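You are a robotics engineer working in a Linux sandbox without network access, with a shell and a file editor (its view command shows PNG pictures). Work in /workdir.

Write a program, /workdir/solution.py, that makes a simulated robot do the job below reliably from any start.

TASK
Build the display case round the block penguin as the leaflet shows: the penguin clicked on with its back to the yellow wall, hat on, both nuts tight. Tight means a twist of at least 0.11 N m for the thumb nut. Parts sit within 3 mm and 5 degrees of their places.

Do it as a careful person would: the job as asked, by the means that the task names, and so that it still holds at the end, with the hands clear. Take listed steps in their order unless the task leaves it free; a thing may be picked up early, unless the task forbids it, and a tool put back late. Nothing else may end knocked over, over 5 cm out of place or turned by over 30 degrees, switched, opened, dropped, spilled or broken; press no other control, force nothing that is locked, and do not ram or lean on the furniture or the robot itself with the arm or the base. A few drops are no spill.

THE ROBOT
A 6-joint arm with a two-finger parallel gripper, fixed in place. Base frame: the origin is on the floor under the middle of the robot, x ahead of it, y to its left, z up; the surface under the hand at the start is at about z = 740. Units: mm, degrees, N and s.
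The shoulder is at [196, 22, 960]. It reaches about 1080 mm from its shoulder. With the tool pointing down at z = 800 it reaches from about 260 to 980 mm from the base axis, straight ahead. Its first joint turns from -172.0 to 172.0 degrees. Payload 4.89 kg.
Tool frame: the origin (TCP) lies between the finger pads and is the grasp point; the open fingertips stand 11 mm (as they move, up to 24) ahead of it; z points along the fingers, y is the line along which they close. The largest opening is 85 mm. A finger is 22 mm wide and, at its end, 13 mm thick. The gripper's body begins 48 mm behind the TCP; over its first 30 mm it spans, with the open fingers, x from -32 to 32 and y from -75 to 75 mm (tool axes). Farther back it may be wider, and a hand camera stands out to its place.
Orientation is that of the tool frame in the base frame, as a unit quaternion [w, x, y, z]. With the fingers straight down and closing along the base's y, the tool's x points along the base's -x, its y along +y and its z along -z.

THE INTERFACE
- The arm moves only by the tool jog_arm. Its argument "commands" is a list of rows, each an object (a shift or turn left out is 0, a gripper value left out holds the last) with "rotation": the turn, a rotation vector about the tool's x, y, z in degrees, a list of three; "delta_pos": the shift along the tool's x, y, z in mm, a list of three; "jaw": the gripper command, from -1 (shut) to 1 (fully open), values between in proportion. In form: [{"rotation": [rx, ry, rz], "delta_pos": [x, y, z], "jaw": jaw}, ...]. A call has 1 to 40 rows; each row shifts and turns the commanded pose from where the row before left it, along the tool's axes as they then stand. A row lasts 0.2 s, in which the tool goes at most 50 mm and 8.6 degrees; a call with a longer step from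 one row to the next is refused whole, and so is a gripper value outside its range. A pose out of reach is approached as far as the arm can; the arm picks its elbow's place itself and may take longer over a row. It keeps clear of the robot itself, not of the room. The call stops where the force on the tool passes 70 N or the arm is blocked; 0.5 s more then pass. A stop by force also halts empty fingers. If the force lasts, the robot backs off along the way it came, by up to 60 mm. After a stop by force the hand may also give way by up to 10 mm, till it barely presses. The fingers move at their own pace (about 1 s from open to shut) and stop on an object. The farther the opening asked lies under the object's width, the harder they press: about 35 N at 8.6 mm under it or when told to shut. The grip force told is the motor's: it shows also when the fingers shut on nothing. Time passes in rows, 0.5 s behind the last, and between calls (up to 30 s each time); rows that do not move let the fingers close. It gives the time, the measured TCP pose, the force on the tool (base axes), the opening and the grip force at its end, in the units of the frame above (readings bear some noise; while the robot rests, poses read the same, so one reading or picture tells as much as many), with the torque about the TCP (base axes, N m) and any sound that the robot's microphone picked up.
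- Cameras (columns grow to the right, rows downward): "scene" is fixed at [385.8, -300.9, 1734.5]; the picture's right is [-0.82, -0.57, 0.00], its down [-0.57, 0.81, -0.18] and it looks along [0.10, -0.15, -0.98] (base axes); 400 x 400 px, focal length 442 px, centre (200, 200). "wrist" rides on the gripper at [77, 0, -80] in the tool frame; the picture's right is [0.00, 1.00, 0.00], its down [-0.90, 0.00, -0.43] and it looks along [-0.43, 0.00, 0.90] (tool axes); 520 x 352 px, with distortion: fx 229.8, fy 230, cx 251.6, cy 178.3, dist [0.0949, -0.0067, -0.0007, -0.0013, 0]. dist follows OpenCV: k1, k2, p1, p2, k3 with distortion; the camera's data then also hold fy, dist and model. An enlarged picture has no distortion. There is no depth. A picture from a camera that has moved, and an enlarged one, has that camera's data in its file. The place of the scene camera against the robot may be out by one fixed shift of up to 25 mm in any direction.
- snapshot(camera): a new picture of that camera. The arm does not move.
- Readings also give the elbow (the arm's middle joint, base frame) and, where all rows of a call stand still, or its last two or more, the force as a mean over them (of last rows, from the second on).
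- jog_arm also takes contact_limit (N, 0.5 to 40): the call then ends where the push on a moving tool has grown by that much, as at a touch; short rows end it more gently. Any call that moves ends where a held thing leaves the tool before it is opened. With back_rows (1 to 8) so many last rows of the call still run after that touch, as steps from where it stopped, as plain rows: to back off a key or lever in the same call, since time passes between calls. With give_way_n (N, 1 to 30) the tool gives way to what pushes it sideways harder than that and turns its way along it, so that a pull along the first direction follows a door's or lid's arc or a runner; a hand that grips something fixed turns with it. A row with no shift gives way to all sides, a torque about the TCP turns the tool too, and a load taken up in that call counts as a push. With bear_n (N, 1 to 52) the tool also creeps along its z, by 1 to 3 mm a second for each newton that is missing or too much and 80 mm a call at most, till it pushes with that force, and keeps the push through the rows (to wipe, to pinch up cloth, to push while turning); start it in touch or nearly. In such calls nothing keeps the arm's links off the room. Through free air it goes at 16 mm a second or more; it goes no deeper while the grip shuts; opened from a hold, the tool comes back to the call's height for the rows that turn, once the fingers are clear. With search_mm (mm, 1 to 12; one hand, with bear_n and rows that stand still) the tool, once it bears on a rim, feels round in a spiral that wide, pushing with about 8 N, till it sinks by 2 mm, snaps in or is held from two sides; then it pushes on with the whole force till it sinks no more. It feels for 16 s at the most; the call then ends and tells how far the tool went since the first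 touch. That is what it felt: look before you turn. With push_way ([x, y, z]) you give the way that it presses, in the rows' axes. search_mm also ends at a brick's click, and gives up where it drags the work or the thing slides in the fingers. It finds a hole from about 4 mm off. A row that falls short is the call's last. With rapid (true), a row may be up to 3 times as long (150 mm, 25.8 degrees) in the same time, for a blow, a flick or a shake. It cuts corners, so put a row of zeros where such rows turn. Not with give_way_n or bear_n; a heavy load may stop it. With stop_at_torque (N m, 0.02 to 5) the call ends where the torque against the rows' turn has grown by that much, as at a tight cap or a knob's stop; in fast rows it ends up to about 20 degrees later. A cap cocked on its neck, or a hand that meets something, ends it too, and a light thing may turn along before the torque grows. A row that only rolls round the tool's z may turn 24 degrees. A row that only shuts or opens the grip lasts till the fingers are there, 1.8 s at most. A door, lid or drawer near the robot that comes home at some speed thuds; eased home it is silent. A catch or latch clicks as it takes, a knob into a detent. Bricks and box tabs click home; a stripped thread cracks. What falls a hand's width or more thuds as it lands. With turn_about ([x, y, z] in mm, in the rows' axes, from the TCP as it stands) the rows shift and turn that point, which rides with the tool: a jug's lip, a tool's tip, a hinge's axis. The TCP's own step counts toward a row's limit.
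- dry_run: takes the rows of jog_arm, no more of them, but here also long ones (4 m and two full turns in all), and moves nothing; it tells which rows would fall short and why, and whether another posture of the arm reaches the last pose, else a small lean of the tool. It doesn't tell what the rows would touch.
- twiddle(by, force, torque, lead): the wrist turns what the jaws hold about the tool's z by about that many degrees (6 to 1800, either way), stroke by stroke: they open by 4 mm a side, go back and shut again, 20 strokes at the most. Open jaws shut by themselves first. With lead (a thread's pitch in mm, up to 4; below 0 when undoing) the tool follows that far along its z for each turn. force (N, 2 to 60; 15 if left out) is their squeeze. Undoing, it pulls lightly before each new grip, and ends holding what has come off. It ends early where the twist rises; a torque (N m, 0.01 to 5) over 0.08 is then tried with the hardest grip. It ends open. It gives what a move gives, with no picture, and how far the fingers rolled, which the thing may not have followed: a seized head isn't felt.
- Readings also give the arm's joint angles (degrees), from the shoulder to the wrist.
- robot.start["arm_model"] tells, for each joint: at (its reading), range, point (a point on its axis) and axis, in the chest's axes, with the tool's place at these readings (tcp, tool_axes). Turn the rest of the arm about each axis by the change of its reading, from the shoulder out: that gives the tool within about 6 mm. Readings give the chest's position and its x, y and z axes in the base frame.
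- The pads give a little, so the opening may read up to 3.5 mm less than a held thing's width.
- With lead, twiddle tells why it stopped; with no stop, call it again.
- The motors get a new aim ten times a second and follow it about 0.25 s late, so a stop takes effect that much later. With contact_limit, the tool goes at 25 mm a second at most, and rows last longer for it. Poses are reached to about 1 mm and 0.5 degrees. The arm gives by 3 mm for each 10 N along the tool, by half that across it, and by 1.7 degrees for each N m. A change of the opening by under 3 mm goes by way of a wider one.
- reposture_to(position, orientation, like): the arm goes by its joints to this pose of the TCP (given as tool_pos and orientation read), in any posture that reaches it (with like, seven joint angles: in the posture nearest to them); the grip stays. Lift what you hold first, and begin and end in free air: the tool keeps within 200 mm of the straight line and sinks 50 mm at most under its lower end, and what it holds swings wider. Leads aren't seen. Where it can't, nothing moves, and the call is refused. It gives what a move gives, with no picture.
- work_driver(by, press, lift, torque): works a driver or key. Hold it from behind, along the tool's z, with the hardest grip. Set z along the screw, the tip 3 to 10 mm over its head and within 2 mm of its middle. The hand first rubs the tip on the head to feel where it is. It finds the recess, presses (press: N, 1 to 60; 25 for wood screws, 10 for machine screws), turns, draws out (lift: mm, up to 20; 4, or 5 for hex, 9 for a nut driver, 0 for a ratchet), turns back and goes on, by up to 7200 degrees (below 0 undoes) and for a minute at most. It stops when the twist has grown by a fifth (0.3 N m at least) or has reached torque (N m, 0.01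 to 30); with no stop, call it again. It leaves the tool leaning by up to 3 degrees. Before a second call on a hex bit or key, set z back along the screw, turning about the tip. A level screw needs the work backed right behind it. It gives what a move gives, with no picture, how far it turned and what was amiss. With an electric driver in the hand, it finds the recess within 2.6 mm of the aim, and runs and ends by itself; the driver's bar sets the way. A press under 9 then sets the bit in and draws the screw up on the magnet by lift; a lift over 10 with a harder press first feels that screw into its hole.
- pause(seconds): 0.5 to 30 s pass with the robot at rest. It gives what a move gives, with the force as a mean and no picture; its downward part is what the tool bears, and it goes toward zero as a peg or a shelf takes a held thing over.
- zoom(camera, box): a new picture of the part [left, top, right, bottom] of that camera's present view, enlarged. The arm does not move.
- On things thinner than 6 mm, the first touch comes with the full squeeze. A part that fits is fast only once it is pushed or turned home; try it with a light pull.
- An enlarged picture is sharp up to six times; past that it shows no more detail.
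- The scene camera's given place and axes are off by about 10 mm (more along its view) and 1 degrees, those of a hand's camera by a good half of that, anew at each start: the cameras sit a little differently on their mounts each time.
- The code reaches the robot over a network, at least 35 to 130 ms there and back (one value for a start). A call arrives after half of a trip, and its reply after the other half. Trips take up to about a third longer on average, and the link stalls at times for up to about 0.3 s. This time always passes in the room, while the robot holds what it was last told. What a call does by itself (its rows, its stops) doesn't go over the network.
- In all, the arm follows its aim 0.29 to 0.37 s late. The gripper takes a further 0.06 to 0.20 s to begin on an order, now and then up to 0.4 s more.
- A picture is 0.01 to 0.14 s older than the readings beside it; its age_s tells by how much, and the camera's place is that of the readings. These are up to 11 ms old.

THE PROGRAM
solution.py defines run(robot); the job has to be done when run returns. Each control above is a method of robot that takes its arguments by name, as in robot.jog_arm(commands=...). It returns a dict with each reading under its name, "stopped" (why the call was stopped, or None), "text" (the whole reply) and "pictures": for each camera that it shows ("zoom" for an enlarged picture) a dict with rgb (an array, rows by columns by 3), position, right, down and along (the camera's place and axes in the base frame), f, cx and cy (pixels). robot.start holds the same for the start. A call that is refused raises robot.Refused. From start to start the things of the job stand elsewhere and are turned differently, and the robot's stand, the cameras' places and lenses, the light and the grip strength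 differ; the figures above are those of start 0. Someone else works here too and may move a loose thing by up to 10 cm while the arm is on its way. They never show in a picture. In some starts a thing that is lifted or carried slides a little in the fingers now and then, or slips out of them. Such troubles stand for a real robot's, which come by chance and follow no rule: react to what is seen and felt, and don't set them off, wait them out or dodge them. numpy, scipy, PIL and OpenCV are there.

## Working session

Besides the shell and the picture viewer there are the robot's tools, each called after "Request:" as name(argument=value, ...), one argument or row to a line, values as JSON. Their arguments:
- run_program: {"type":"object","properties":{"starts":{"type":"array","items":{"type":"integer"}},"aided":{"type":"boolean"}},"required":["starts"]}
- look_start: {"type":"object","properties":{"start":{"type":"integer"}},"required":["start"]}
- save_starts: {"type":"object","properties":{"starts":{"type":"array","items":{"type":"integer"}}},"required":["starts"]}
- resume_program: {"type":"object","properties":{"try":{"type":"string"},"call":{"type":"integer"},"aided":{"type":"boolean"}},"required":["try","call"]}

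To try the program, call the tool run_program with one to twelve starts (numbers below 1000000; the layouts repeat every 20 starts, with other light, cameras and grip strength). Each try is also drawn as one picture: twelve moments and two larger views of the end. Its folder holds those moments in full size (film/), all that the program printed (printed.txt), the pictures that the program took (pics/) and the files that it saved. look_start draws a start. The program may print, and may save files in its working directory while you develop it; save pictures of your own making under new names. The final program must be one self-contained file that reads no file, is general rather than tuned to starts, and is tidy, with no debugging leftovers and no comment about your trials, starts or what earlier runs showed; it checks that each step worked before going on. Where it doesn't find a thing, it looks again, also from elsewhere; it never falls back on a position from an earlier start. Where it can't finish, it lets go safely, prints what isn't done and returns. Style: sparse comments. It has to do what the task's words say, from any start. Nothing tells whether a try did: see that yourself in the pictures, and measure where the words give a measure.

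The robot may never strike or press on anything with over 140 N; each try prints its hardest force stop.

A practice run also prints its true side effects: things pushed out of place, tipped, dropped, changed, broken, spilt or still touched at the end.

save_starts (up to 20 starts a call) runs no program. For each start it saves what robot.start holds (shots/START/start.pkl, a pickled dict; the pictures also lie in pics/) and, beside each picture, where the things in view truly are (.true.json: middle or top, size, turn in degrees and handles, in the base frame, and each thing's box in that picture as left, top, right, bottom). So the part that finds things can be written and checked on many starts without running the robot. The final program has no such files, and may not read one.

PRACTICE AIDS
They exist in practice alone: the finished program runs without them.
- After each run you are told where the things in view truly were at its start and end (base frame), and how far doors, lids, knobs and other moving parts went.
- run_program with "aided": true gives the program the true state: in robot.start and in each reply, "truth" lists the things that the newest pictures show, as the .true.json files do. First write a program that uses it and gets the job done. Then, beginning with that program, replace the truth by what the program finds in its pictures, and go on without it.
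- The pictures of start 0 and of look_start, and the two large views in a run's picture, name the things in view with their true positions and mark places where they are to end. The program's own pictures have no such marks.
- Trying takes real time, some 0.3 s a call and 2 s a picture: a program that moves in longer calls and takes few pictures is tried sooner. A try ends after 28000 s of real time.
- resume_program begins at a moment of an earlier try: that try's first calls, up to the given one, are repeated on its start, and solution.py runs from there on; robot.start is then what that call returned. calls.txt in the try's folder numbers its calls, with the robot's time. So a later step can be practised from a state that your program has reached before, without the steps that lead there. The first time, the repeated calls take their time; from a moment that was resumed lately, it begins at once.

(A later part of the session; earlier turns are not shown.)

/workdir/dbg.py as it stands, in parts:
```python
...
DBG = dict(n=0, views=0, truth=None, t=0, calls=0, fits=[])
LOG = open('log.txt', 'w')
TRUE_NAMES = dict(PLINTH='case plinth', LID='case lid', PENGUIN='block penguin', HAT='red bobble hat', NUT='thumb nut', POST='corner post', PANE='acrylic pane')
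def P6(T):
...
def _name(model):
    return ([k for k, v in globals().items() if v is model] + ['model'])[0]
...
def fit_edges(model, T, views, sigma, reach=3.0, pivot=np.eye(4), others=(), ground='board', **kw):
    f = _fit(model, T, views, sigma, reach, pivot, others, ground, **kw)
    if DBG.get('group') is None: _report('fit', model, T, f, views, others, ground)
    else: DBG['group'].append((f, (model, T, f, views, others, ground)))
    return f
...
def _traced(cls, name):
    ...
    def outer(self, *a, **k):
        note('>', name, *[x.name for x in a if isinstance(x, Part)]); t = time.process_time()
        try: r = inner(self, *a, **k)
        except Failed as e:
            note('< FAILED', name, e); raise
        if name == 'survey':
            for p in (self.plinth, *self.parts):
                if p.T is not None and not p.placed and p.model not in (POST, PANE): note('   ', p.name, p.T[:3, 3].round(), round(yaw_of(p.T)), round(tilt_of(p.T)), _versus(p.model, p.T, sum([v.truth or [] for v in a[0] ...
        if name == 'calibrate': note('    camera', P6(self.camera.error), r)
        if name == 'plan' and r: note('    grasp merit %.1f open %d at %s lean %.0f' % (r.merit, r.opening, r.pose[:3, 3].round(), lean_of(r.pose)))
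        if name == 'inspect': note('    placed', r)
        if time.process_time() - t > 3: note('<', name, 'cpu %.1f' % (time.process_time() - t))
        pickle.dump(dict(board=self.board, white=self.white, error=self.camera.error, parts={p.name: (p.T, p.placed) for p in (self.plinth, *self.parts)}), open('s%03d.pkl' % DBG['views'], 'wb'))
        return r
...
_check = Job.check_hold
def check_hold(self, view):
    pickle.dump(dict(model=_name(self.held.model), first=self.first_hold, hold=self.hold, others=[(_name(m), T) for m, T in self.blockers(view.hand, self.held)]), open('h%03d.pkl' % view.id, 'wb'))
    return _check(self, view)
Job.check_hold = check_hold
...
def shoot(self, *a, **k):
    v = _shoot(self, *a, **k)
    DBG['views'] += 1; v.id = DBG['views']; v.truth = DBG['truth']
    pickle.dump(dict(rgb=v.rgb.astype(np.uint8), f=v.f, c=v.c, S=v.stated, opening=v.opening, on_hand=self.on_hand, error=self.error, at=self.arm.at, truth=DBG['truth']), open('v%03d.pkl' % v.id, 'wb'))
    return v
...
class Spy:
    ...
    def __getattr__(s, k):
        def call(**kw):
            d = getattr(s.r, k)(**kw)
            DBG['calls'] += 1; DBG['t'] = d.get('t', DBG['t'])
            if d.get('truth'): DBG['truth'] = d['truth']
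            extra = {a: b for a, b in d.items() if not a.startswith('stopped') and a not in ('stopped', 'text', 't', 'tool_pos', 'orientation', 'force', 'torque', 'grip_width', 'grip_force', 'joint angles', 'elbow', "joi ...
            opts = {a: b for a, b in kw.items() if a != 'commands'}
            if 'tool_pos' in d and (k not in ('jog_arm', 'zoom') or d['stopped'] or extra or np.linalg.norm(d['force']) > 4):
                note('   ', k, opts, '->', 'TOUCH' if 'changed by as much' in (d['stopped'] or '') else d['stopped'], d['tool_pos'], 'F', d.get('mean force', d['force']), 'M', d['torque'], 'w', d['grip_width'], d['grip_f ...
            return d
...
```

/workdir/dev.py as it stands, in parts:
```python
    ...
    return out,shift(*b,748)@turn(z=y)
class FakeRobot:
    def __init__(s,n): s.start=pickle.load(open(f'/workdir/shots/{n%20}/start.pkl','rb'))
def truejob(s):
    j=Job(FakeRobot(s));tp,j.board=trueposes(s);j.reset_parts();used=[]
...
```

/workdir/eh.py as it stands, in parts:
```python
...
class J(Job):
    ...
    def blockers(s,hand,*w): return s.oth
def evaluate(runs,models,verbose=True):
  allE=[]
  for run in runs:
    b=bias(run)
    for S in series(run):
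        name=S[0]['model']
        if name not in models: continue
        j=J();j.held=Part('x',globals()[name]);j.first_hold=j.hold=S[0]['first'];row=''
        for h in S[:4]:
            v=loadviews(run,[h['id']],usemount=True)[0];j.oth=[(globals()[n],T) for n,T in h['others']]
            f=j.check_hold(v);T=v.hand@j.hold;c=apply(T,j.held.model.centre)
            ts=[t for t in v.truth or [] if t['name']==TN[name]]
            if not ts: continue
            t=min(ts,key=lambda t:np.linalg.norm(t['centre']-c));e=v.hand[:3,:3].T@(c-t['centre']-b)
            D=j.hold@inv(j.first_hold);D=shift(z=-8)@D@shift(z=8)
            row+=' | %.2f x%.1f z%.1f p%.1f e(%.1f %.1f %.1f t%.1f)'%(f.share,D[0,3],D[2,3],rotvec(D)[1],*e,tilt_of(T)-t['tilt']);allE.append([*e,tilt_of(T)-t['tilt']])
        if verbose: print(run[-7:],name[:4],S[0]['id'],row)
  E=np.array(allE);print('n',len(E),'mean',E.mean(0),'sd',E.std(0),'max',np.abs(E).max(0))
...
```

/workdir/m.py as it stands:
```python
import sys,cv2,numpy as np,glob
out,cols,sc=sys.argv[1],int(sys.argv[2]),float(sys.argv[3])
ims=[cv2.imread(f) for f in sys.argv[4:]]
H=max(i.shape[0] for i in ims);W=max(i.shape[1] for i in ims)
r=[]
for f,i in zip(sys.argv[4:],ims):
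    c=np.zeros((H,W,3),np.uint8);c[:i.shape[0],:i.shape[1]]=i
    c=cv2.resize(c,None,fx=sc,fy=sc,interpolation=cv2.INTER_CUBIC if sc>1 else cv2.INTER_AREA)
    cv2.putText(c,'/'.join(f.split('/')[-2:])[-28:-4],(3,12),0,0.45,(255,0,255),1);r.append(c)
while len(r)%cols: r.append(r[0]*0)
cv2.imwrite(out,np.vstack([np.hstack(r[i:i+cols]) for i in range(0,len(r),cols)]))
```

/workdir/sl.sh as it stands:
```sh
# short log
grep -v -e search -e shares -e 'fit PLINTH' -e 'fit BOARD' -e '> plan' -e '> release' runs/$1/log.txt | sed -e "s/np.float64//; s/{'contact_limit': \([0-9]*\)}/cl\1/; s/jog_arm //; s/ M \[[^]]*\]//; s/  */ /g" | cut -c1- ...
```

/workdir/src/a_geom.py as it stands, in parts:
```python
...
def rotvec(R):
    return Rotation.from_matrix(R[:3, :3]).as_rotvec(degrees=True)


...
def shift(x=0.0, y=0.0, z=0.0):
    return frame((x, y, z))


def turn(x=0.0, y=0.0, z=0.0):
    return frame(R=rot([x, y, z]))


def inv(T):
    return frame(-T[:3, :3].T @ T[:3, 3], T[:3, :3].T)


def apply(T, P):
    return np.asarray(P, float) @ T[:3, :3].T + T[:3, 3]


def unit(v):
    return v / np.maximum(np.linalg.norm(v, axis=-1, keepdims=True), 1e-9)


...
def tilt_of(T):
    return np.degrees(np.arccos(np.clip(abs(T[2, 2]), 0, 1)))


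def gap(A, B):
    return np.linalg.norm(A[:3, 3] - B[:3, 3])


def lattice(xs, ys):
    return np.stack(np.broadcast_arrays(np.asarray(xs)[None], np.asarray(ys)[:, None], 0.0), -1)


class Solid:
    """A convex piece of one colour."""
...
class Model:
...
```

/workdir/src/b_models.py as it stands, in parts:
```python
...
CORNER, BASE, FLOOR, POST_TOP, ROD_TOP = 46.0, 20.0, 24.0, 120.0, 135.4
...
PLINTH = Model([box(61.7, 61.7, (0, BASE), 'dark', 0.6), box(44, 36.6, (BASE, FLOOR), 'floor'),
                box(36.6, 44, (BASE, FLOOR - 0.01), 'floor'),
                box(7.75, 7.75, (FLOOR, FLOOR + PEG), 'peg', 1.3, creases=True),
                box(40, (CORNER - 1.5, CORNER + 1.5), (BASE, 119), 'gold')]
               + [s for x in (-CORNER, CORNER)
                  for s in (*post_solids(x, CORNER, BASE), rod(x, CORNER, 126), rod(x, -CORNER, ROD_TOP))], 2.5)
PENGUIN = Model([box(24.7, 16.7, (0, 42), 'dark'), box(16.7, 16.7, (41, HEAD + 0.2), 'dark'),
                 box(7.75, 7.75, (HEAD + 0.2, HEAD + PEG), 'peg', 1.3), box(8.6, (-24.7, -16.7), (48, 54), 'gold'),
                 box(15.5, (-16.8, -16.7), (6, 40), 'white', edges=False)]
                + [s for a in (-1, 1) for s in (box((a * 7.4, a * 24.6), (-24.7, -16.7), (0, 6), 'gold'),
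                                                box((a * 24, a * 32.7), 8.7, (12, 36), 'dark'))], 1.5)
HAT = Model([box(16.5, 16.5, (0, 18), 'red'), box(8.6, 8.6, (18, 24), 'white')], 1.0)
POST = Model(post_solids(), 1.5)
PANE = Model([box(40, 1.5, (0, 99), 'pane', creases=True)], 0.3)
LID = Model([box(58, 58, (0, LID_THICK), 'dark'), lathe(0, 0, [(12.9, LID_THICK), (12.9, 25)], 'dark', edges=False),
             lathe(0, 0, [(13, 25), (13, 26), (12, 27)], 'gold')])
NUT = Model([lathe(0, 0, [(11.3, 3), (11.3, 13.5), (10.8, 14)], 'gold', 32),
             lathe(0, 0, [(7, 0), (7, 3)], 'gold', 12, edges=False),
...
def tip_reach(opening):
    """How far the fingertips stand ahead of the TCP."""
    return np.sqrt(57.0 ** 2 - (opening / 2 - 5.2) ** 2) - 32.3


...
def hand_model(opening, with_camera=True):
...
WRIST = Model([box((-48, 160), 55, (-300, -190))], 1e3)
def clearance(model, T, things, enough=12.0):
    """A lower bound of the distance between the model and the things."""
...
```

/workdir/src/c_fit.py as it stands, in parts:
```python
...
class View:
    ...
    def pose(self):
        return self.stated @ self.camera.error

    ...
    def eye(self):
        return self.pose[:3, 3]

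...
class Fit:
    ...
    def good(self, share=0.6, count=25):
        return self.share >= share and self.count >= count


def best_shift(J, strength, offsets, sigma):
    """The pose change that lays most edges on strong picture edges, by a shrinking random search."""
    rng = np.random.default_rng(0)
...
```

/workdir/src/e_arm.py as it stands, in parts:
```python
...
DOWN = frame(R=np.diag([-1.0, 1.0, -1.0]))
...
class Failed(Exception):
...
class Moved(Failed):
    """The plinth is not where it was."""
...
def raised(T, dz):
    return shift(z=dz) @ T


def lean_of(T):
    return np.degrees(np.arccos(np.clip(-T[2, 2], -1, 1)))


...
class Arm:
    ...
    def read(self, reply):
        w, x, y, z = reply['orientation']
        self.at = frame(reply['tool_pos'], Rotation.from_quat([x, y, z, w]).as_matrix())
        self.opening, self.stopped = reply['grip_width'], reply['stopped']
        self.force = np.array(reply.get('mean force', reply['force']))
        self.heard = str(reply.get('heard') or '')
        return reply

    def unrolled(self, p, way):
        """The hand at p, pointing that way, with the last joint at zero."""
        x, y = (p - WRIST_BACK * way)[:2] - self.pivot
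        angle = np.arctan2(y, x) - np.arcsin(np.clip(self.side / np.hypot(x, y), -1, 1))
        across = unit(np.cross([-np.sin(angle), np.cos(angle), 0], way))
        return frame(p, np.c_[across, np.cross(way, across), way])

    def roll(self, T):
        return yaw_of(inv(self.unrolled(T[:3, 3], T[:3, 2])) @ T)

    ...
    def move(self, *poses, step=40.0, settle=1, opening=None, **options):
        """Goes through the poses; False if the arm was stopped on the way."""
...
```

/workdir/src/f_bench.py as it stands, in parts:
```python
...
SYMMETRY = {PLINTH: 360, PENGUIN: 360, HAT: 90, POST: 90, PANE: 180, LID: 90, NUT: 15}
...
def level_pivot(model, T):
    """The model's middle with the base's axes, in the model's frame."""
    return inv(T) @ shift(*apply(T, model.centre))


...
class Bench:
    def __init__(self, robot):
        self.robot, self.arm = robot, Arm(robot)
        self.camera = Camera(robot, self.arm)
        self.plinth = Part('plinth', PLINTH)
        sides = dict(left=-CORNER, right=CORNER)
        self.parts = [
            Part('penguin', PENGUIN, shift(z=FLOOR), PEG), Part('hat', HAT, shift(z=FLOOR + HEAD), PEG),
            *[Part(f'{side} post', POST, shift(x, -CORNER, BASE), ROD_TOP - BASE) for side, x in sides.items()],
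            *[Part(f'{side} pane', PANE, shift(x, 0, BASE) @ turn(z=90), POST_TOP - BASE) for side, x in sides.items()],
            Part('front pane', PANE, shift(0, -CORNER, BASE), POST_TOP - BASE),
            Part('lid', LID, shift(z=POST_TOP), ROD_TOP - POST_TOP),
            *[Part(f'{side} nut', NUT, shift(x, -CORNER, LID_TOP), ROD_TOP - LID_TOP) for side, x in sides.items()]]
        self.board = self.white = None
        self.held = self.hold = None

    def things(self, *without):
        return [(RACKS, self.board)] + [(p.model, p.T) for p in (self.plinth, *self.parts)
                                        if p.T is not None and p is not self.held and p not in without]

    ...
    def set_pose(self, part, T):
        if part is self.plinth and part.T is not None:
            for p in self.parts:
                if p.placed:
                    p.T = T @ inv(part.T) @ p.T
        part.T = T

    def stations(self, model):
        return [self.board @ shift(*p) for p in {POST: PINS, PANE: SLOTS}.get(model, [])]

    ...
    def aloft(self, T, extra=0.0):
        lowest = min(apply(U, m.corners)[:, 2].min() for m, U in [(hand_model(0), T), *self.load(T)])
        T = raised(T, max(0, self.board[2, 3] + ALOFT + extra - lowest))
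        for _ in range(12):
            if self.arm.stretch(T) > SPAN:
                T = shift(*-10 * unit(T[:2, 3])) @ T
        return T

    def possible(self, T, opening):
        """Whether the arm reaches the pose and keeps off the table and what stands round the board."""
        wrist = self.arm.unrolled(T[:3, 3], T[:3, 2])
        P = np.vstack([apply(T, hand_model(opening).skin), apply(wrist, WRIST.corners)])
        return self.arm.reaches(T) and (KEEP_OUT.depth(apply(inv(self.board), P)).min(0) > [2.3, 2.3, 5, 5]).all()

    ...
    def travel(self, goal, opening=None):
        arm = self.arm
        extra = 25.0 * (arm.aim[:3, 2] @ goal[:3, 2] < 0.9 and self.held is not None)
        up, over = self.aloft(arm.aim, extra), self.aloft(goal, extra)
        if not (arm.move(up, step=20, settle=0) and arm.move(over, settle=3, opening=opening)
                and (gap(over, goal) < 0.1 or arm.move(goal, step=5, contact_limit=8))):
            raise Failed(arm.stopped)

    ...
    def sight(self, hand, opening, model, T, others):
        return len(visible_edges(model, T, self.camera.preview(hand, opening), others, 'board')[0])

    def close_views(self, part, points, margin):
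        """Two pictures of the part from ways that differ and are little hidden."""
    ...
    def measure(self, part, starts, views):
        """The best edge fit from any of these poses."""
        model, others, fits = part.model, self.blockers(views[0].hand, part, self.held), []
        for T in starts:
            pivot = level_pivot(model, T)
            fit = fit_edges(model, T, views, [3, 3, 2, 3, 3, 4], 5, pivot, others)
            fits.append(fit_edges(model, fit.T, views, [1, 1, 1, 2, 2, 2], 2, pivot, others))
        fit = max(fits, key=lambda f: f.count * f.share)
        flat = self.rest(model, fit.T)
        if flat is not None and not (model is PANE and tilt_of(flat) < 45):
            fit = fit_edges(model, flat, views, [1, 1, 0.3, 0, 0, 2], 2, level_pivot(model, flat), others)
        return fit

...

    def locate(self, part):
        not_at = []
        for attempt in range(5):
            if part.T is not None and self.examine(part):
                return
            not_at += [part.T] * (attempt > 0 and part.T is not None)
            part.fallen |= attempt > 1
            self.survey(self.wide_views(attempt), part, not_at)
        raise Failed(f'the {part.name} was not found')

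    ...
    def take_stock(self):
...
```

```bash
cd /workdir && cp -r src src_019 && python3 - <<'EOF'
p='src/b_models.py';s=open(p).read()
s=s.replace('''NUT = Model([lathe''','''CLOSED = Model(PLINTH.solids + [Solid(s.points + [0, 0, POST_TOP], s.colour) for s in LID.solids], 2.5)
NUT = Model([lathe''')
open(p,'w').write(s)

p='src/e_arm.py';s=open(p).read()
s=s.replace('''        self.force = np.array(reply.get('mean force', reply['force']))
''','''        self.force, self.squeeze = np.array(reply.get('mean force', reply['force'])), reply['grip_force']
''')
open(p,'w').write(s)
EOF
cat > src/g_job.py <<'EOF'


# ---------------------------------------------------------------- the job

class Pinch:
    """Two opposite faces of a part, by their half length and span of height, and where to take them."""

    def __init__(self, headings, width, half, span, tips, aside=0.0, cost=0.0):
        self.headings, self.width, self.tips, self.cost = headings, width, tips, cost
        self.asides = sorted({0, aside, -aside})
        self.face = lattice(np.linspace(-half, half, 13), np.linspace(*span, 25)).reshape(-1, 3)[:, [0, 2, 1]]


SQUARE, ROUND = range(0, 360, 90), range(0, 360, 15)
PINCHES = {
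    PENGUIN: [Pinch((90, 270), 33, 16, (43, 66), (45.5, 50), 6), Pinch((0, 180), 33, 16, (10, 66), (55.5, 20), 6, 4)],
    HAT: [Pinch(SQUARE, 33, 16, (0, 18), (3.5, 6, 9, -1), 6)],
    POST: [Pinch(SQUARE, 18, 8, (0, 100), (64, 76, 82))],
    PANE: [Pinch((0, 180), 3, 40, (0, 99), (71, 78), 15)],
    LID: [Pinch(ROUND, 26, 1, (5, 27), (8.5, 14))],
    NUT: [Pinch(ROUND, 22, 1, (3, 14), (3.3, 5.5, 8.5, -3), 5)]}
LEANS = [0] + [s * a for a in (8, 16, 24, 34, 45, 56, 67, 112, 124, 135, 146) for s in (-1, 1)]
STEEPEST = 68.0
NUDGES = [(0, 0), (0, 0), (1.2, 0), (-1.2, 0), (0, 1.2), (0, -1.2)]
BRICKS, BRICK_SQUEEZE, FULL_SQUEEZE_MM = (PENGUIN, HAT), 24.0, 8.6
TWIST, LEAD = 0.17, 1.5


class Grip:
    """A pose of the hand in a part's frame, and the part's width there."""

    def __init__(self, pose, width, cost):
        self.pose, self.width, self.cost = pose, width, cost


@functools.cache
def grips(model):
    """All grips that lay the pads well on the part, the plainest first."""
    found = []
    for pinch in PINCHES[model]:
        reach = tip_reach(pinch.width)
        for (k, z), x, lean in itertools.product(enumerate(pinch.tips), pinch.asides, LEANS):
            G = shift(x, 0, z + 6) @ turn(y=lean) @ shift(z=reach - 6) @ DOWN
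            P = apply(inv(G), pinch.face)
            covered = P[(np.abs(P[:, 0]) < 10) & (P[:, 2] < reach)]
            shut = clearance(hand_model(pinch.width + 3), turn(z=pinch.headings[0]) @ G, [(model, np.eye(4))], 1)
            if len(covered) and np.ptp(covered, axis=0).max() > 5 and shut > 0.5:
                cost = pinch.cost + 0.1 * min(abs(lean), 180 - abs(lean)) + (lean != 0) + 0.9 * (x != 0) + 2.0 * k
                found += [Grip(turn(z=heading) @ G, pinch.width, cost) for heading in pinch.headings]
    return sorted(found, key=lambda g: g.cost)


def overlap(model, hold, width):
    """How far the fingertips reach over a part so held."""
    return tip_reach(width) - apply(hold, model.corners)[:, 2].min()


class Choice:
    def __init__(self, merit, what, opening):
        self.merit, self.what, self.opening = merit, what, opening


class Job(Bench):
    def __init__(self, robot):
        super().__init__(robot)
        self.first_hold = self.width = None
        self.arm.grip(0)
        self.strength = self.arm.squeeze

    # ------------------------------------------------------------ planning

    def room(self, part, hand, T, width, margins, enough):
        """The best opening for the hand round the part at T, by the room that it leaves."""
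        if lean_of(hand) > STEEPEST or not self.possible(hand, width):
            return None
        others, best = self.things(part), None
        back = hand @ shift(z=-overlap(part.model, inv(hand) @ T, width) - 12)
        if not self.possible(back, width + margins[0]):
            return None
        for k, opening in enumerate(width + m for m in margins):
            model, room = hand_model(opening), enough
            if best and best.merit >= enough - k:
                break
            if not self.possible(hand, opening) or clearance(model, hand, [(part.model, T)], 1) < 0.9:
                continue
            for U in [hand] + [back, raised(hand, 25), raised(back, 40)] * int(lean_of(hand) > 5):
                room = clearance(model, U, others, room)
            room = clearance(WRIST, self.arm.unrolled(hand[:3, 3], hand[:3, 2]), others, room + 10) - 10
            if room > 0.8 and (best is None or room - k > best.merit):
                best = Choice(room - k, hand, opening)
        return best

    def seats(self, part):
        turns = [turn(z=yaw) for yaw in range(0, 360, SYMMETRY[part.model] * (2 if part.model is NUT else 1))]
        return [self.plinth.T @ part.seat @ U for U in turns]

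    def parking(self, part):
        """Free places where the part can stand upright."""
        model, others = part.model, self.things(part)
        if model in (POST, PANE):
            free = [T for T in self.stations(model) if clearance(model, T, others[1:], 5) > 4]
            return [T @ turn(z=yaw) for T in free for yaw in range(0, 360, SYMMETRY[model])]
        spots = [self.board @ shift(*p) for p in lattice(range(-240, 241, 30), range(-90, 91, 30)).reshape(-1, 3)]
        room = [clearance(model, T, others, 70) - gap(T, self.arm.aim) / 30 for T in spots]
        return [spots[k] @ turn(z=yaw) for k in np.argsort(room)[-3:] for yaw in range(0, 360, 45)]

    def best_goal(self, part, hold, width, goals, on_plinth):
        best = None
        if hold[2, 2] > 0:  # taken from below, the part can only be laid on its side
            side = max((turn(*s * 90 * hold[1, :3]) for s in (-1, 1)), key=lambda U: -(U @ inv(hold))[2, 2])
            side = raised(side, -apply(side, part.model.corners)[:, 2].min())
            goals = [T @ side for T in goals if not on_plinth]
        for goal in goals:
            hand = goal @ inv(hold)
            if on_plinth and part.model is NUT and (lean_of(hand) > 4 or abs(hold[0, 3]) > 2):
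                continue
            choice = self.room(part, hand, goal, width, (11, 7), 4)
            if choice:
                above = raised(hand, part.entry + 4)
                others = self.blockers(above, self.plinth, part) + [(part.model, above @ hold)]
                seen = on_plinth and self.sight(above, choice.opening, self.case(), self.plinth.T, others)
                merit = choice.merit + min(seen / 150, 1) - abs(self.arm.roll(hand)) / (60 if part.model is NUT else 200)
                if best is None or merit > best.merit:
                    best = Choice(merit, goal, choice.opening)
        return best

    def plan(self, part):
        """The best grip that leads to the part's seat, or else to a place where it can be taken anew."""
        for on_plinth in (True, False):
            goals, best = self.seats(part) if on_plinth else self.parking(part), None
            for grip in grips(part.model):
                if best and 13 - grip.cost < best.merit + 0.4:
                    break
                if grip.pose[2, 2] > 0 and (on_plinth or part.T[2, 2] > -0.6):
                    continue
                take = self.room(part, part.T @ grip.pose, part.T, grip.width, (18, 12, 7), 8)
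                if take and (best is None or take.merit + 5 - grip.cost > best.merit + 0.4):
                    put = self.best_goal(part, inv(grip.pose), grip.width, goals, on_plinth)
                    if put and (best is None or take.merit + put.merit - grip.cost > best.merit):
                        best = Choice(take.merit + put.merit - grip.cost, grip, take.opening)
            if best:
                return best
        raise Failed(f'the {part.name} cannot be grasped')

    # ------------------------------------------------------------ taking a part

    def pick(self, part, choice):
        arm, model, G, width = self.arm, part.model, choice.what.pose, choice.what.width
        self.travel(part.T @ G @ shift(z=-overlap(model, inv(G), width) - 12), choice.opening)
        view = self.camera.shoot(apply(part.T, model.corners))
        fit = fit_edges(model, part.T, [view], [1, 1, 0, 0, 0, 0.7], 3, level_pivot(model, part.T),
                        self.blockers(view.hand, part))
        if not fit.good(0.4, 15):
            raise Failed(f'the {part.name} is no longer where it was')
        part.T = fit.T
        if not arm.move(part.T @ G, step=4, settle=2, contact_limit=6) and gap(arm.at, part.T @ G) > 2:
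            raise Failed(f'the hand met something beside the {part.name}')
        before = inv(arm.at) @ part.T
        arm.grip(width - FULL_SQUEEZE_MM * BRICK_SQUEEZE / self.strength if model in BRICKS else 0)
        self.held, self.width, self.hold = part, width, shift(*(before - inv(G))[:3, 3] * [1, 0, 1]) @ inv(G)
        if not self.holding():
            self.held = None
            arm.grip(choice.opening)
            raise Failed(f'the fingers missed the {part.name}')
        view = self.camera.shoot(apply(part.T, model.corners))
        fit = self.fit_hold(view, view.hand @ self.hold, [0.8, 0.3, 0.1, 0.2, 0.15, 2 if model is LID else 0.5], 2.5)
        self.first_hold = self.hold = inv(view.hand) @ fit.T if fit.good(0.5, 15) else self.hold
        way = part.T[:3, 2] if tilt_of(part.T) < 5 and part.T[2, 2] > 0 else np.array([0, 0, 1])
        if not arm.move(shift(*way * 28) @ arm.aim, step=4, contact_limit=15):
            raise Failed(f'the {part.name} would not lift')

    def holding(self):
        return max(self.width - 3, 1.2) < self.arm.opening < self.width + 3 and self.arm.squeeze > 6

    def fit_hold(self, view, T, sigma, reach):
        pivot = inv(T) @ view.hand @ shift(z=8)
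        return fit_edges(self.held.model, T, [view], sigma, reach, pivot, self.blockers(view.hand, self.held), None)

    def check_hold(self, view, doubt=False):
        """Finds whether the part has slid or swung in the fingers; a swing takes more to believe."""
        model, first, last = self.held.model, view.hand @ self.first_hold, view.hand @ self.hold
        across = 0.12 + max(tilt_of(self.first_hold), lean_of(view.hand)) / 25
        starts = [last] + [raised(first, -d) for d in np.arange(4, overlap(model, self.first_hold, self.width), 7)]
        best = self.fit_hold(view, last, [0.1, 0.3, 0.3, 0.1, 0.1, 0.3], 1.5)
        for swing, gain in [(0.1, 1.1)] + [(3, 1.08 if doubt else 1.35)] * (model is not NUT):
            if best.share ** 2 * gain < 1:
                fit = max((self.fit_hold(view, T, [across, 0.3, 3, 0.2, swing, 0.5], 6) for T in starts), key=Fit.merit)
                best = fit if fit.merit() > gain * best.merit() else best
        if best.good(0.4, 12):
            self.hold = inv(view.hand) @ best.T
        return best

    # ------------------------------------------------------------ fitting a part

    def observe(self, doubt=False):
        """Takes a picture and brings the held part's and the plinth's poses up to date."""
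        part = self.held
        if not self.holding():
            raise Failed(f'the {part.name} slipped out')
        view = self.camera.shoot(np.vstack([apply(self.arm.at @ self.hold @ U, part.model.corners)
                                            for U in (np.eye(4), shift(z=-12))] + [apply(self.plinth.T, PLINTH.corners)]))
        self.check_hold(view, doubt)
        self.track_plinth([view])

    def offset(self, place):
        """The held part's pose in the frame of its place on the plinth."""
        return inv(self.plinth.T @ place) @ self.arm.aim @ self.hold

    def line_up(self, place, height, doubt):
        """Brings the held part's lower end over its place."""
        for _ in range(3):
            self.arm.move(raised(self.plinth.T @ place, height) @ inv(self.hold), step=3, settle=3, contact_limit=5)
            self.observe(doubt)
            miss = self.offset(place)
            if np.hypot(*miss[:2, 3]) < 0.7 and abs(miss[2, 3] - height) < 3 and np.linalg.norm(rotvec(miss)) < 1.2:
                return

    def sink(self, place, height, limit):
        """Lowers the held part to that height over its place; False if it met something first."""
        depth = self.offset(place)[2, 3] - height
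        return self.arm.move(raised(self.arm.aim, -depth), step=4 if depth > 30 else 1.2, contact_limit=limit)

    def click_home(self, place):
        for limit in (12, 20, 28):
            if 'snap' not in self.arm.heard:
                self.sink(place, -2 - limit / 3, limit)
        if 'snap' in self.arm.heard:
            return True
        self.observe()
        return self.offset(place)[2, 3] < 1.5

    def slide_home(self, part, place):
        """Slides a post or pane down; its foot is leant outward, to pass the edge of the case's floor."""
        if not self.sink(place, FLOOR - BASE + 6, 8) and not self.sink(place, FLOOR - BASE + 6, 14):
            return False
        top = self.plinth.T @ shift(*part.seat[:2, 3], POST_TOP)
        upright = raised(self.arm.aim, FLOOR - BASE + 4 - self.offset(place)[2, 3])
        for angle in (0.4, 1.0, 1.8):
            lean = turn(*angle * np.cross(unit(part.seat[:3, 3] * [1, 1, 0]), [0, 0, 1]))
            self.arm.move(top @ lean @ inv(top) @ upright, step=2, contact_limit=10)
            self.sink(place, -3, 4)
            if self.offset(place)[2, 3] < 2:
                break
        return True

    def enter(self, part, place, limit):
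        """Feels the part into its place and presses it home; False if it stands on a rim."""
        if part.model is NUT:
            return not self.sink(place, part.entry - 6, 4)
        if not self.sink(place, part.entry - 7, limit) and self.offset(place)[2, 3] > part.entry - 3.5:
            return False
        if part.model in BRICKS:
            return self.click_home(place)
        if part.model is not LID:
            return self.slide_home(part, place)
        for limit in (8, 14):
            self.sink(place, -5, limit)
            if self.offset(place)[2, 3] < 2.5:
                break
        return self.offset(place)[2, 3] < 6

    def insert(self, part, goal):
        arm, place = self.arm, inv(self.plinth.T) @ goal
        self.travel(raised(goal, part.entry + 28 + 70 * (part.model is PENGUIN)) @ inv(self.hold))
        self.observe()
        for attempt, nudge in enumerate(NUDGES):
            self.line_up(place @ shift(*nudge), part.entry + 4, attempt > 0)
            if self.enter(part, place, 8 if part.model in BRICKS else 6 if attempt else 4):
                return True
            arm.move(raised(arm.aim, part.entry + 4 - self.offset(place)[2, 3]), step=3, contact_limit=8)
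        return False

    def release(self, opening):
        arm, part = self.arm, self.held
        if arm.force[2] > 4:
            arm.move(raised(arm.aim, arm.force[2] / 4), step=3)
        part.T, self.held = arm.aim @ self.hold, None
        arm.grip(opening)
        arm.move(arm.aim @ shift(z=-overlap(part.model, self.hold, self.width) - 12), step=5, contact_limit=6)

    def set_down(self, part):
        put = self.best_goal(part, self.hold, self.width, self.parking(part), False)
        if put is None:
            raise Failed(f'there is no place to put the {part.name} down')
        self.travel(raised(put.what, 50) @ inv(self.hold))
        self.check_hold(self.camera.shoot(apply(self.arm.at @ self.hold, part.model.corners), 15))
        self.arm.move(raised(put.what, 24) @ inv(self.hold), step=4, contact_limit=5)
        self.arm.move(raised(put.what, -4) @ inv(self.hold), step=1.5, contact_limit=3)
        self.release(put.opening)

    def tighten(self, part):
        arm = self.arm
        for _ in range(8):
            arm.read(self.robot.twiddle(by=1200, force=15, torque=TWIST, lead=LEAD))
            arm.aim, self.held, stopped = arm.at.copy(), None, arm.stopped or ''
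            seat = self.plinth.T @ part.seat
            view = self.camera.shoot(apply(seat, NUT.corners), 16)
            fit = max((fit_edges(NUT, raised(seat, z), [view], [0.5, 0.5, 2, 0, 0, 0], 3, ground='dark')
                       for z in (0, 3, 6, 9, 12)), key=Fit.merit)
            if not fit.good(0.55, 15) or 'nothing' in stopped:
                part.T, part.fallen = None, True
                raise Failed(f'the {part.name} did not take the thread')
            part.T = fit.T
            if 'rose to the torque' in stopped and (inv(seat) @ fit.T)[2, 3] < 2.5:
                arm.move(raised(arm.aim, 25), step=5, contact_limit=6)
                return
            tips = max(fit.T[2, 3] + 1, seat[2, 3] + 5)
            hand = arm.unrolled(np.r_[fit.T[:2, 3], tips + tip_reach(22)], DOWN[:3, 2])
            arm.move(hand @ turn(z=arm.roll(arm.aim)), step=2, settle=2, contact_limit=5)
        raise Failed(f'the {part.name} did not get tight')

    def inspect(self, part):
        """Whether the part is seen to sit in its place."""
        views = self.close_views(part, np.vstack([apply(p.T, p.model.corners) for p in (part, self.plinth)]), 6)
        self.track_plinth(views)
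        seat = min(self.seats(part), key=lambda T: np.linalg.norm(rotvec(inv(T) @ part.T)))
        fit = fit_edges(part.model, seat, views, [0.7, 0.7, 2, 0.7, 0.7, 2], 4, others=self.blockers(None, part),
                        ground='dark' if part.model is NUT else None)
        miss = inv(seat) @ fit.T
        part.placed = fit.good(0.4, 15) and np.linalg.norm(miss[:3, 3]) < 2.5 and np.linalg.norm(rotvec(miss)) < 4.5
        if part.placed:
            part.T = seat
        return part.placed

    def recover(self, part):
        arm = self.arm
        if self.held and not self.holding():
            self.held, part.T, part.fallen = None, None, True
        if self.aloft(arm.aim)[2, 3] > arm.aim[2, 3] + 1:
            arm.move(raised(arm.aim, 40) if self.held else arm.aim @ shift(z=-40), step=4, contact_limit=10)

    def assemble(self, part):
        for attempt in range(4):
            try:
                if not self.held:
                    self.locate(part)
                    self.pick(part, self.plan(part))
                put = self.best_goal(part, self.hold, self.width, self.seats(part), True)
                if put is None or not self.insert(part, put.what):
                    self.set_down(part)
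                    continue
                if part.model is NUT:
                    self.tighten(part)
                else:
                    self.release(put.opening)
                if self.inspect(part):
                    return
            except Moved:
                self.recover(part)
                self.locate(self.plinth)
            except Failed as trouble:
                print(f'{part.name}: {trouble}')
                self.recover(part)
                if 'not found' in str(trouble):
                    break
        raise Failed(f'the {part.name} could not be fitted')


def run(robot):
    job = Job(robot)
    try:
        job.take_stock()
        for part in job.parts:
            job.assemble(part)
        print('The case is built.')
    except Failed as trouble:
        print(f'Stopped: {trouble}. Not done:', ', '.join(p.name for p in job.parts if not p.placed))
EOF
python3 - <<'EOF'
p='/workdir/src/c_fit.py';s=open(p).read()
s=s.replace('''        return self.share >= share and self.count >= count
''','''        return self.share >= share and self.count >= count

    def merit(self):
        return self.share * self.count
''')
open(p,'w').write(s)
p='/workdir/src/f_bench.py';s=open(p).read()
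s=s.replace("max(fits, key=lambda f: f.count * f.share)","max(fits, key=Fit.merit)")
s=s.replace('''    def stations(self, model):''','''    def case(self):
        return CLOSED if self.lid.placed else PLINTH

    def stations(self, model):''')
s=s.replace('''        self.board = self.white = None
''','''        self.lid = self.parts[-3]
        self.board = self.white = None
''')
s=s.replace('''    def locate(self, part):''','''    def track_plinth(self, views):
        """Follows the plinth as it is nudged."""
        plinth = self.plinth
        others = self.blockers(views[0].hand, plinth, *[self.lid] * self.lid.placed)
        fit = fit_edges(self.case(), plinth.T, views, [0.7, 0.7, 0, 0, 0, 0.5], 1.5, others=others)
        if not fit.good(0.7, 30):
            wider = fit_edges(self.case(), plinth.T, views, [2, 2, 0, 0, 0, 1.5], 5, others=others)
            fit = wider if wider.merit() > 1.25 * fit.merit() else fit
        if fit.good(0.5, 30):
            self.set_pose(plinth, fit.T)
        elif fit.count > 30 * fit.share or not fit.count:
            raise Moved('the plinth has moved')

    def locate(self, part):''')
open(p,'w').write(s)
p='/workdir/dbg.py';s=open(p).read()
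s=s.replace("def check_hold(self, view):","def check_hold(self, view, *a):").replace("return _check(self, view)","return _check(self, view, *a)")
s=s.replace("dict(model=_name(self.held.model), first","dict(model=_name(self.held.model), width=self.width, first")
s=s.replace("r.pose[:3, 3].round(), lean_of(r.pose)))","r.what.pose[:3, 3].round(), lean_of(r.what.pose)))")
s=s.replace("TRUE_NAMES = dict(","TRUE_NAMES = dict(CLOSED='case plinth', ")
s=s.replace("if 'tool_pos' in d and (k not in","changed = abs(d.get('grip_width', DBG.get('w', 0)) - DBG.get('w', 0)) > 1; DBG['w'] = d.get('grip_width', DBG.get('w', 0))\n            if 'tool_pos' in d and (changed or k not in")
open(p,'w').write(s)
p='/workdir/eh.py';s=open(p).read()
s=s.replace("j.first_hold=j.hold","j.width=S[0].get('width',PINCHES[j.held.model][0].width);j.first_hold=j.hold")
open(p,'w').write(s)
p='/workdir/sm.py';s=open(p).read()
s=s.replace("        m=re.match(r'(f\\d+)","        b=b.replace('CLOSED','PLINTH')\n        m=re.match(r'(f\\d+)")
open(p,'w').write(s)
p='/workdir/dev.py';s=open(p).read()
s=s.replace("class FakeRobot:\n","class FakeRobot:\n    def jog_arm(s,**k): return {**s.start,'grip_force':35}\n")
open(p,'w').write(s)
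EOF
export OMP_NUM_THREADS=1; sh mk.sh dbg.py; cat e8.py; (python3 eh.py PANE 019 > /tmp/o1 &  python3 eh.py PENGUIN,HAT,LID,NUT 019 > /tmp/o2; wait); tail -qn1 /tmp/o1 /tmp/o2;  grep -v 'z-\?0\.. p-\?0\.[0-2].*z-\?0\.. p-\?0\.[0-2][^|]*$' /tmp/o1 /tmp/o2 | cut -c1-180
```

```text
exec(open('dev.py').read())
import time
for s in map(int,sys.argv[1:]):
    j=truejob(s);o='%2d'%s;t0=time.time()
    for p in j.parts:
        try:
            g=j.plan(p);put=j.best_goal(p,inv(g.pose),j.seats(p),True)
            tk=j.room(p,p.T@g.pose,p.T,(18,12,7),8)
            w=WIDTH[p.model];note=''
            if tk.merit<5: note+=' r%.1f/%d'%(tk.merit,tk.opening-w)
            if lean_of(g.pose)>1: note+=' L%.0f'%lean_of(g.pose)
            if abs(inv(g.pose)[0,3])>3 and lean_of(g.pose)<1: note+=' X'
            if put is None: note+=' PARK'
            elif put.merit<3: note+=' p%.1f/%d'%(put.merit,put.opening-w)
            if abs(apply(g.pose,[0,0,tip_reach(w)])[2]-GRIPS[p.model][0][1])>2: note+=' z%.0f'%apply(g.pose,[0,0,tip_reach(w)])[2]
            if note:o+=' | '+p.name+note
        except Failed as e: o+=' | '+p.name+' NONE'
        p.T=j.plinth.T@p.seat;p.placed=True
    print(o,'%.0fs'%(time.time()-t0),flush=True)
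n 43 mean [-0.19  0.03 -0.05  0.14] sd [0.51 0.44 0.68 0.31] max [1.42 1.1  2.29 0.68]
n 46 mean [-0.31  0.05  0.24 -3.61] sd [ 0.63  0.51  0.81 24.76] max [  1.65   1.15   4.52 169.67]
/tmp/o1:start20 PANE 60  | 0.89 x0.0 z0.1 p-0.0 e(0.6 0.0 0.6 t0.2) | 0.96 x0.0 z-2.1 p0.0 e(0.6 -0.0 -2.3 t0.2) | 0.93 x0.0 z-2.2 p0.0 e(0.3 0.1 -1.8 t0.5) | 0.88 x0.1 z-2.1 p0.0 
/tmp/o1:start20 PANE 80  | 0.90 x-0.0 z-1.2 p-0.0 e(0.1 -0.4 0.1 t0.5) | 0.91 x-0.0 z-1.2 p-0.0 e(-0.3 -0.2 -0.2 t0.2) | 0.94 x-0.0 z-1.1 p-0.0 e(0.2 -0.5 -0.7 t0.2)
/tmp/o1:start22 PANE 54  | 0.87 x0.0 z0.0 p0.0 e(-1.1 0.6 -0.4 t-0.7) | 0.88 x0.0 z0.1 p-0.0 e(-0.7 -0.1 0.1 t-0.7) | 0.89 x-0.0 z1.2 p-0.1 e(-1.4 0.4 0.8 t0.2) | 0.87 x-0.0 z1.3 p
/tmp/o1:n 43 mean [-0.19  0.03 -0.05  0.14] sd [0.51 0.44 0.68 0.31] max [1.42 1.1  2.29 0.68]
/tmp/o2:start19 PENG 16  | 0.67 x-0.0 z-0.8 p-0.0 e(0.1 -0.2 -0.9 t0.1) | 0.71 x-0.1 z0.5 p-0.0 e(-0.4 -0.6 1.2 t0.2) | 0.77 x-0.2 z0.7 p-1.6 e(-0.6 -0.9 0.4 t-1.3) | 0.78 x-0.2 z0
/tmp/o2:start19 NUT 109  | 0.79 x0.0 z0.3 p0.0 e(-0.0 0.0 -0.8 t0.3)
/tmp/o2:start27 PENG 16  | 0.76 x-0.0 z4.3 p-0.0 e(-1.4 0.6 0.5 t-0.8) | 0.87 x-0.0 z4.3 p-0.0 e(-0.9 0.9 0.5 t0.7) | 0.83 x-0.1 z4.4 p-0.1 e(-1.3 0.7 1.3 t0.5)
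/tmp/o2:start27 NUT 129  | 0.72 x-0.7 z1.3 p0.0 e(-1.6 0.1 4.5 t-169.7)
/tmp/o2:n 46 mean [-0.31  0.05  0.24 -3.61] sd [ 0.63  0.51  0.81 24.76] max [  1.65   1.15   4.52 169.67]
```

```bash
cd /workdir && python3 m.py /tmp/b.jpg 2 0.95 runs/019_start19/f017_PENGUIN.jpg runs/019_start19/f018_PENGUIN.jpg runs/019_start19/f020_PENGUIN.jpg runs/019_start19/f022_PENGUIN.jpg; sh sl.sh 019_start19 | grep -e f01[5-8] -e f02[02] | cut -c1-170
```

```text
[ 38 99s] f015 measure PENGUIN v [12, 13] 0.67 n430 d [-0. 0. 0. 0. 0. -0.] at [ 187.2 -604.4 746.3] yaw 115.0 tilt 0.0 ERR [-0.2 0.3 -2. ] low -1.7 yaw -0 tilt 0
[ 42 126s] f016 fit PENGUIN v [14] 0.73 n189 d [ 0. -0.1 0. 0. 0. -0.2] at [ 187.2 -604.4 746.3] yaw 114.8 tilt 0.0 ERR [-0.1 0.3 -2. ] low -1.7 yaw -0 tilt 0
[ 45 131s] f017 fit PENGUIN v [15] 0.65 n123 d [ 0.2 -0.7 -0. -0. -0.2 0.1] at [ 186.8 -603.9 745.9] yaw 115.0 tilt 0.3 ERR [-0.4 0.7 -2.3] low -2.2 yaw -0 tilt 0
[ 50 142s] f018 check_hold PENGUIN v [16] 0.78 n144 d [-0.2 -1. 0.5 -0.9 0.1 0.1] at [ 398. -445.7 879.3] yaw 47.4 tilt 0.9 ERR [-0.4 0.1 -0.9] low -2.0 yaw 0 tilt 0
[ 52 152s] f020 check_hold PENGUIN v [17] 0.74 n92 d [-0.1 -1.5 -1.4 -1.4 0.1 -0.1] at [ 396.8 -443.5 782.1] yaw 47.2 tilt 1.2 ERR [ 0.1 -0.8 -3. ] low -3.3 yaw 0 tilt 1
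[ 54 155s] f022 check_hold PENGUIN v [18] 0.79 n109 d [ 0. 0. -0. 0. 0. -0.] at [ 396.6 -442.9 784. ] yaw 47.2 tilt 0.2 ERR [-0.4 -0.5 -2.2] low -2.0 yaw 0 tilt 2
```

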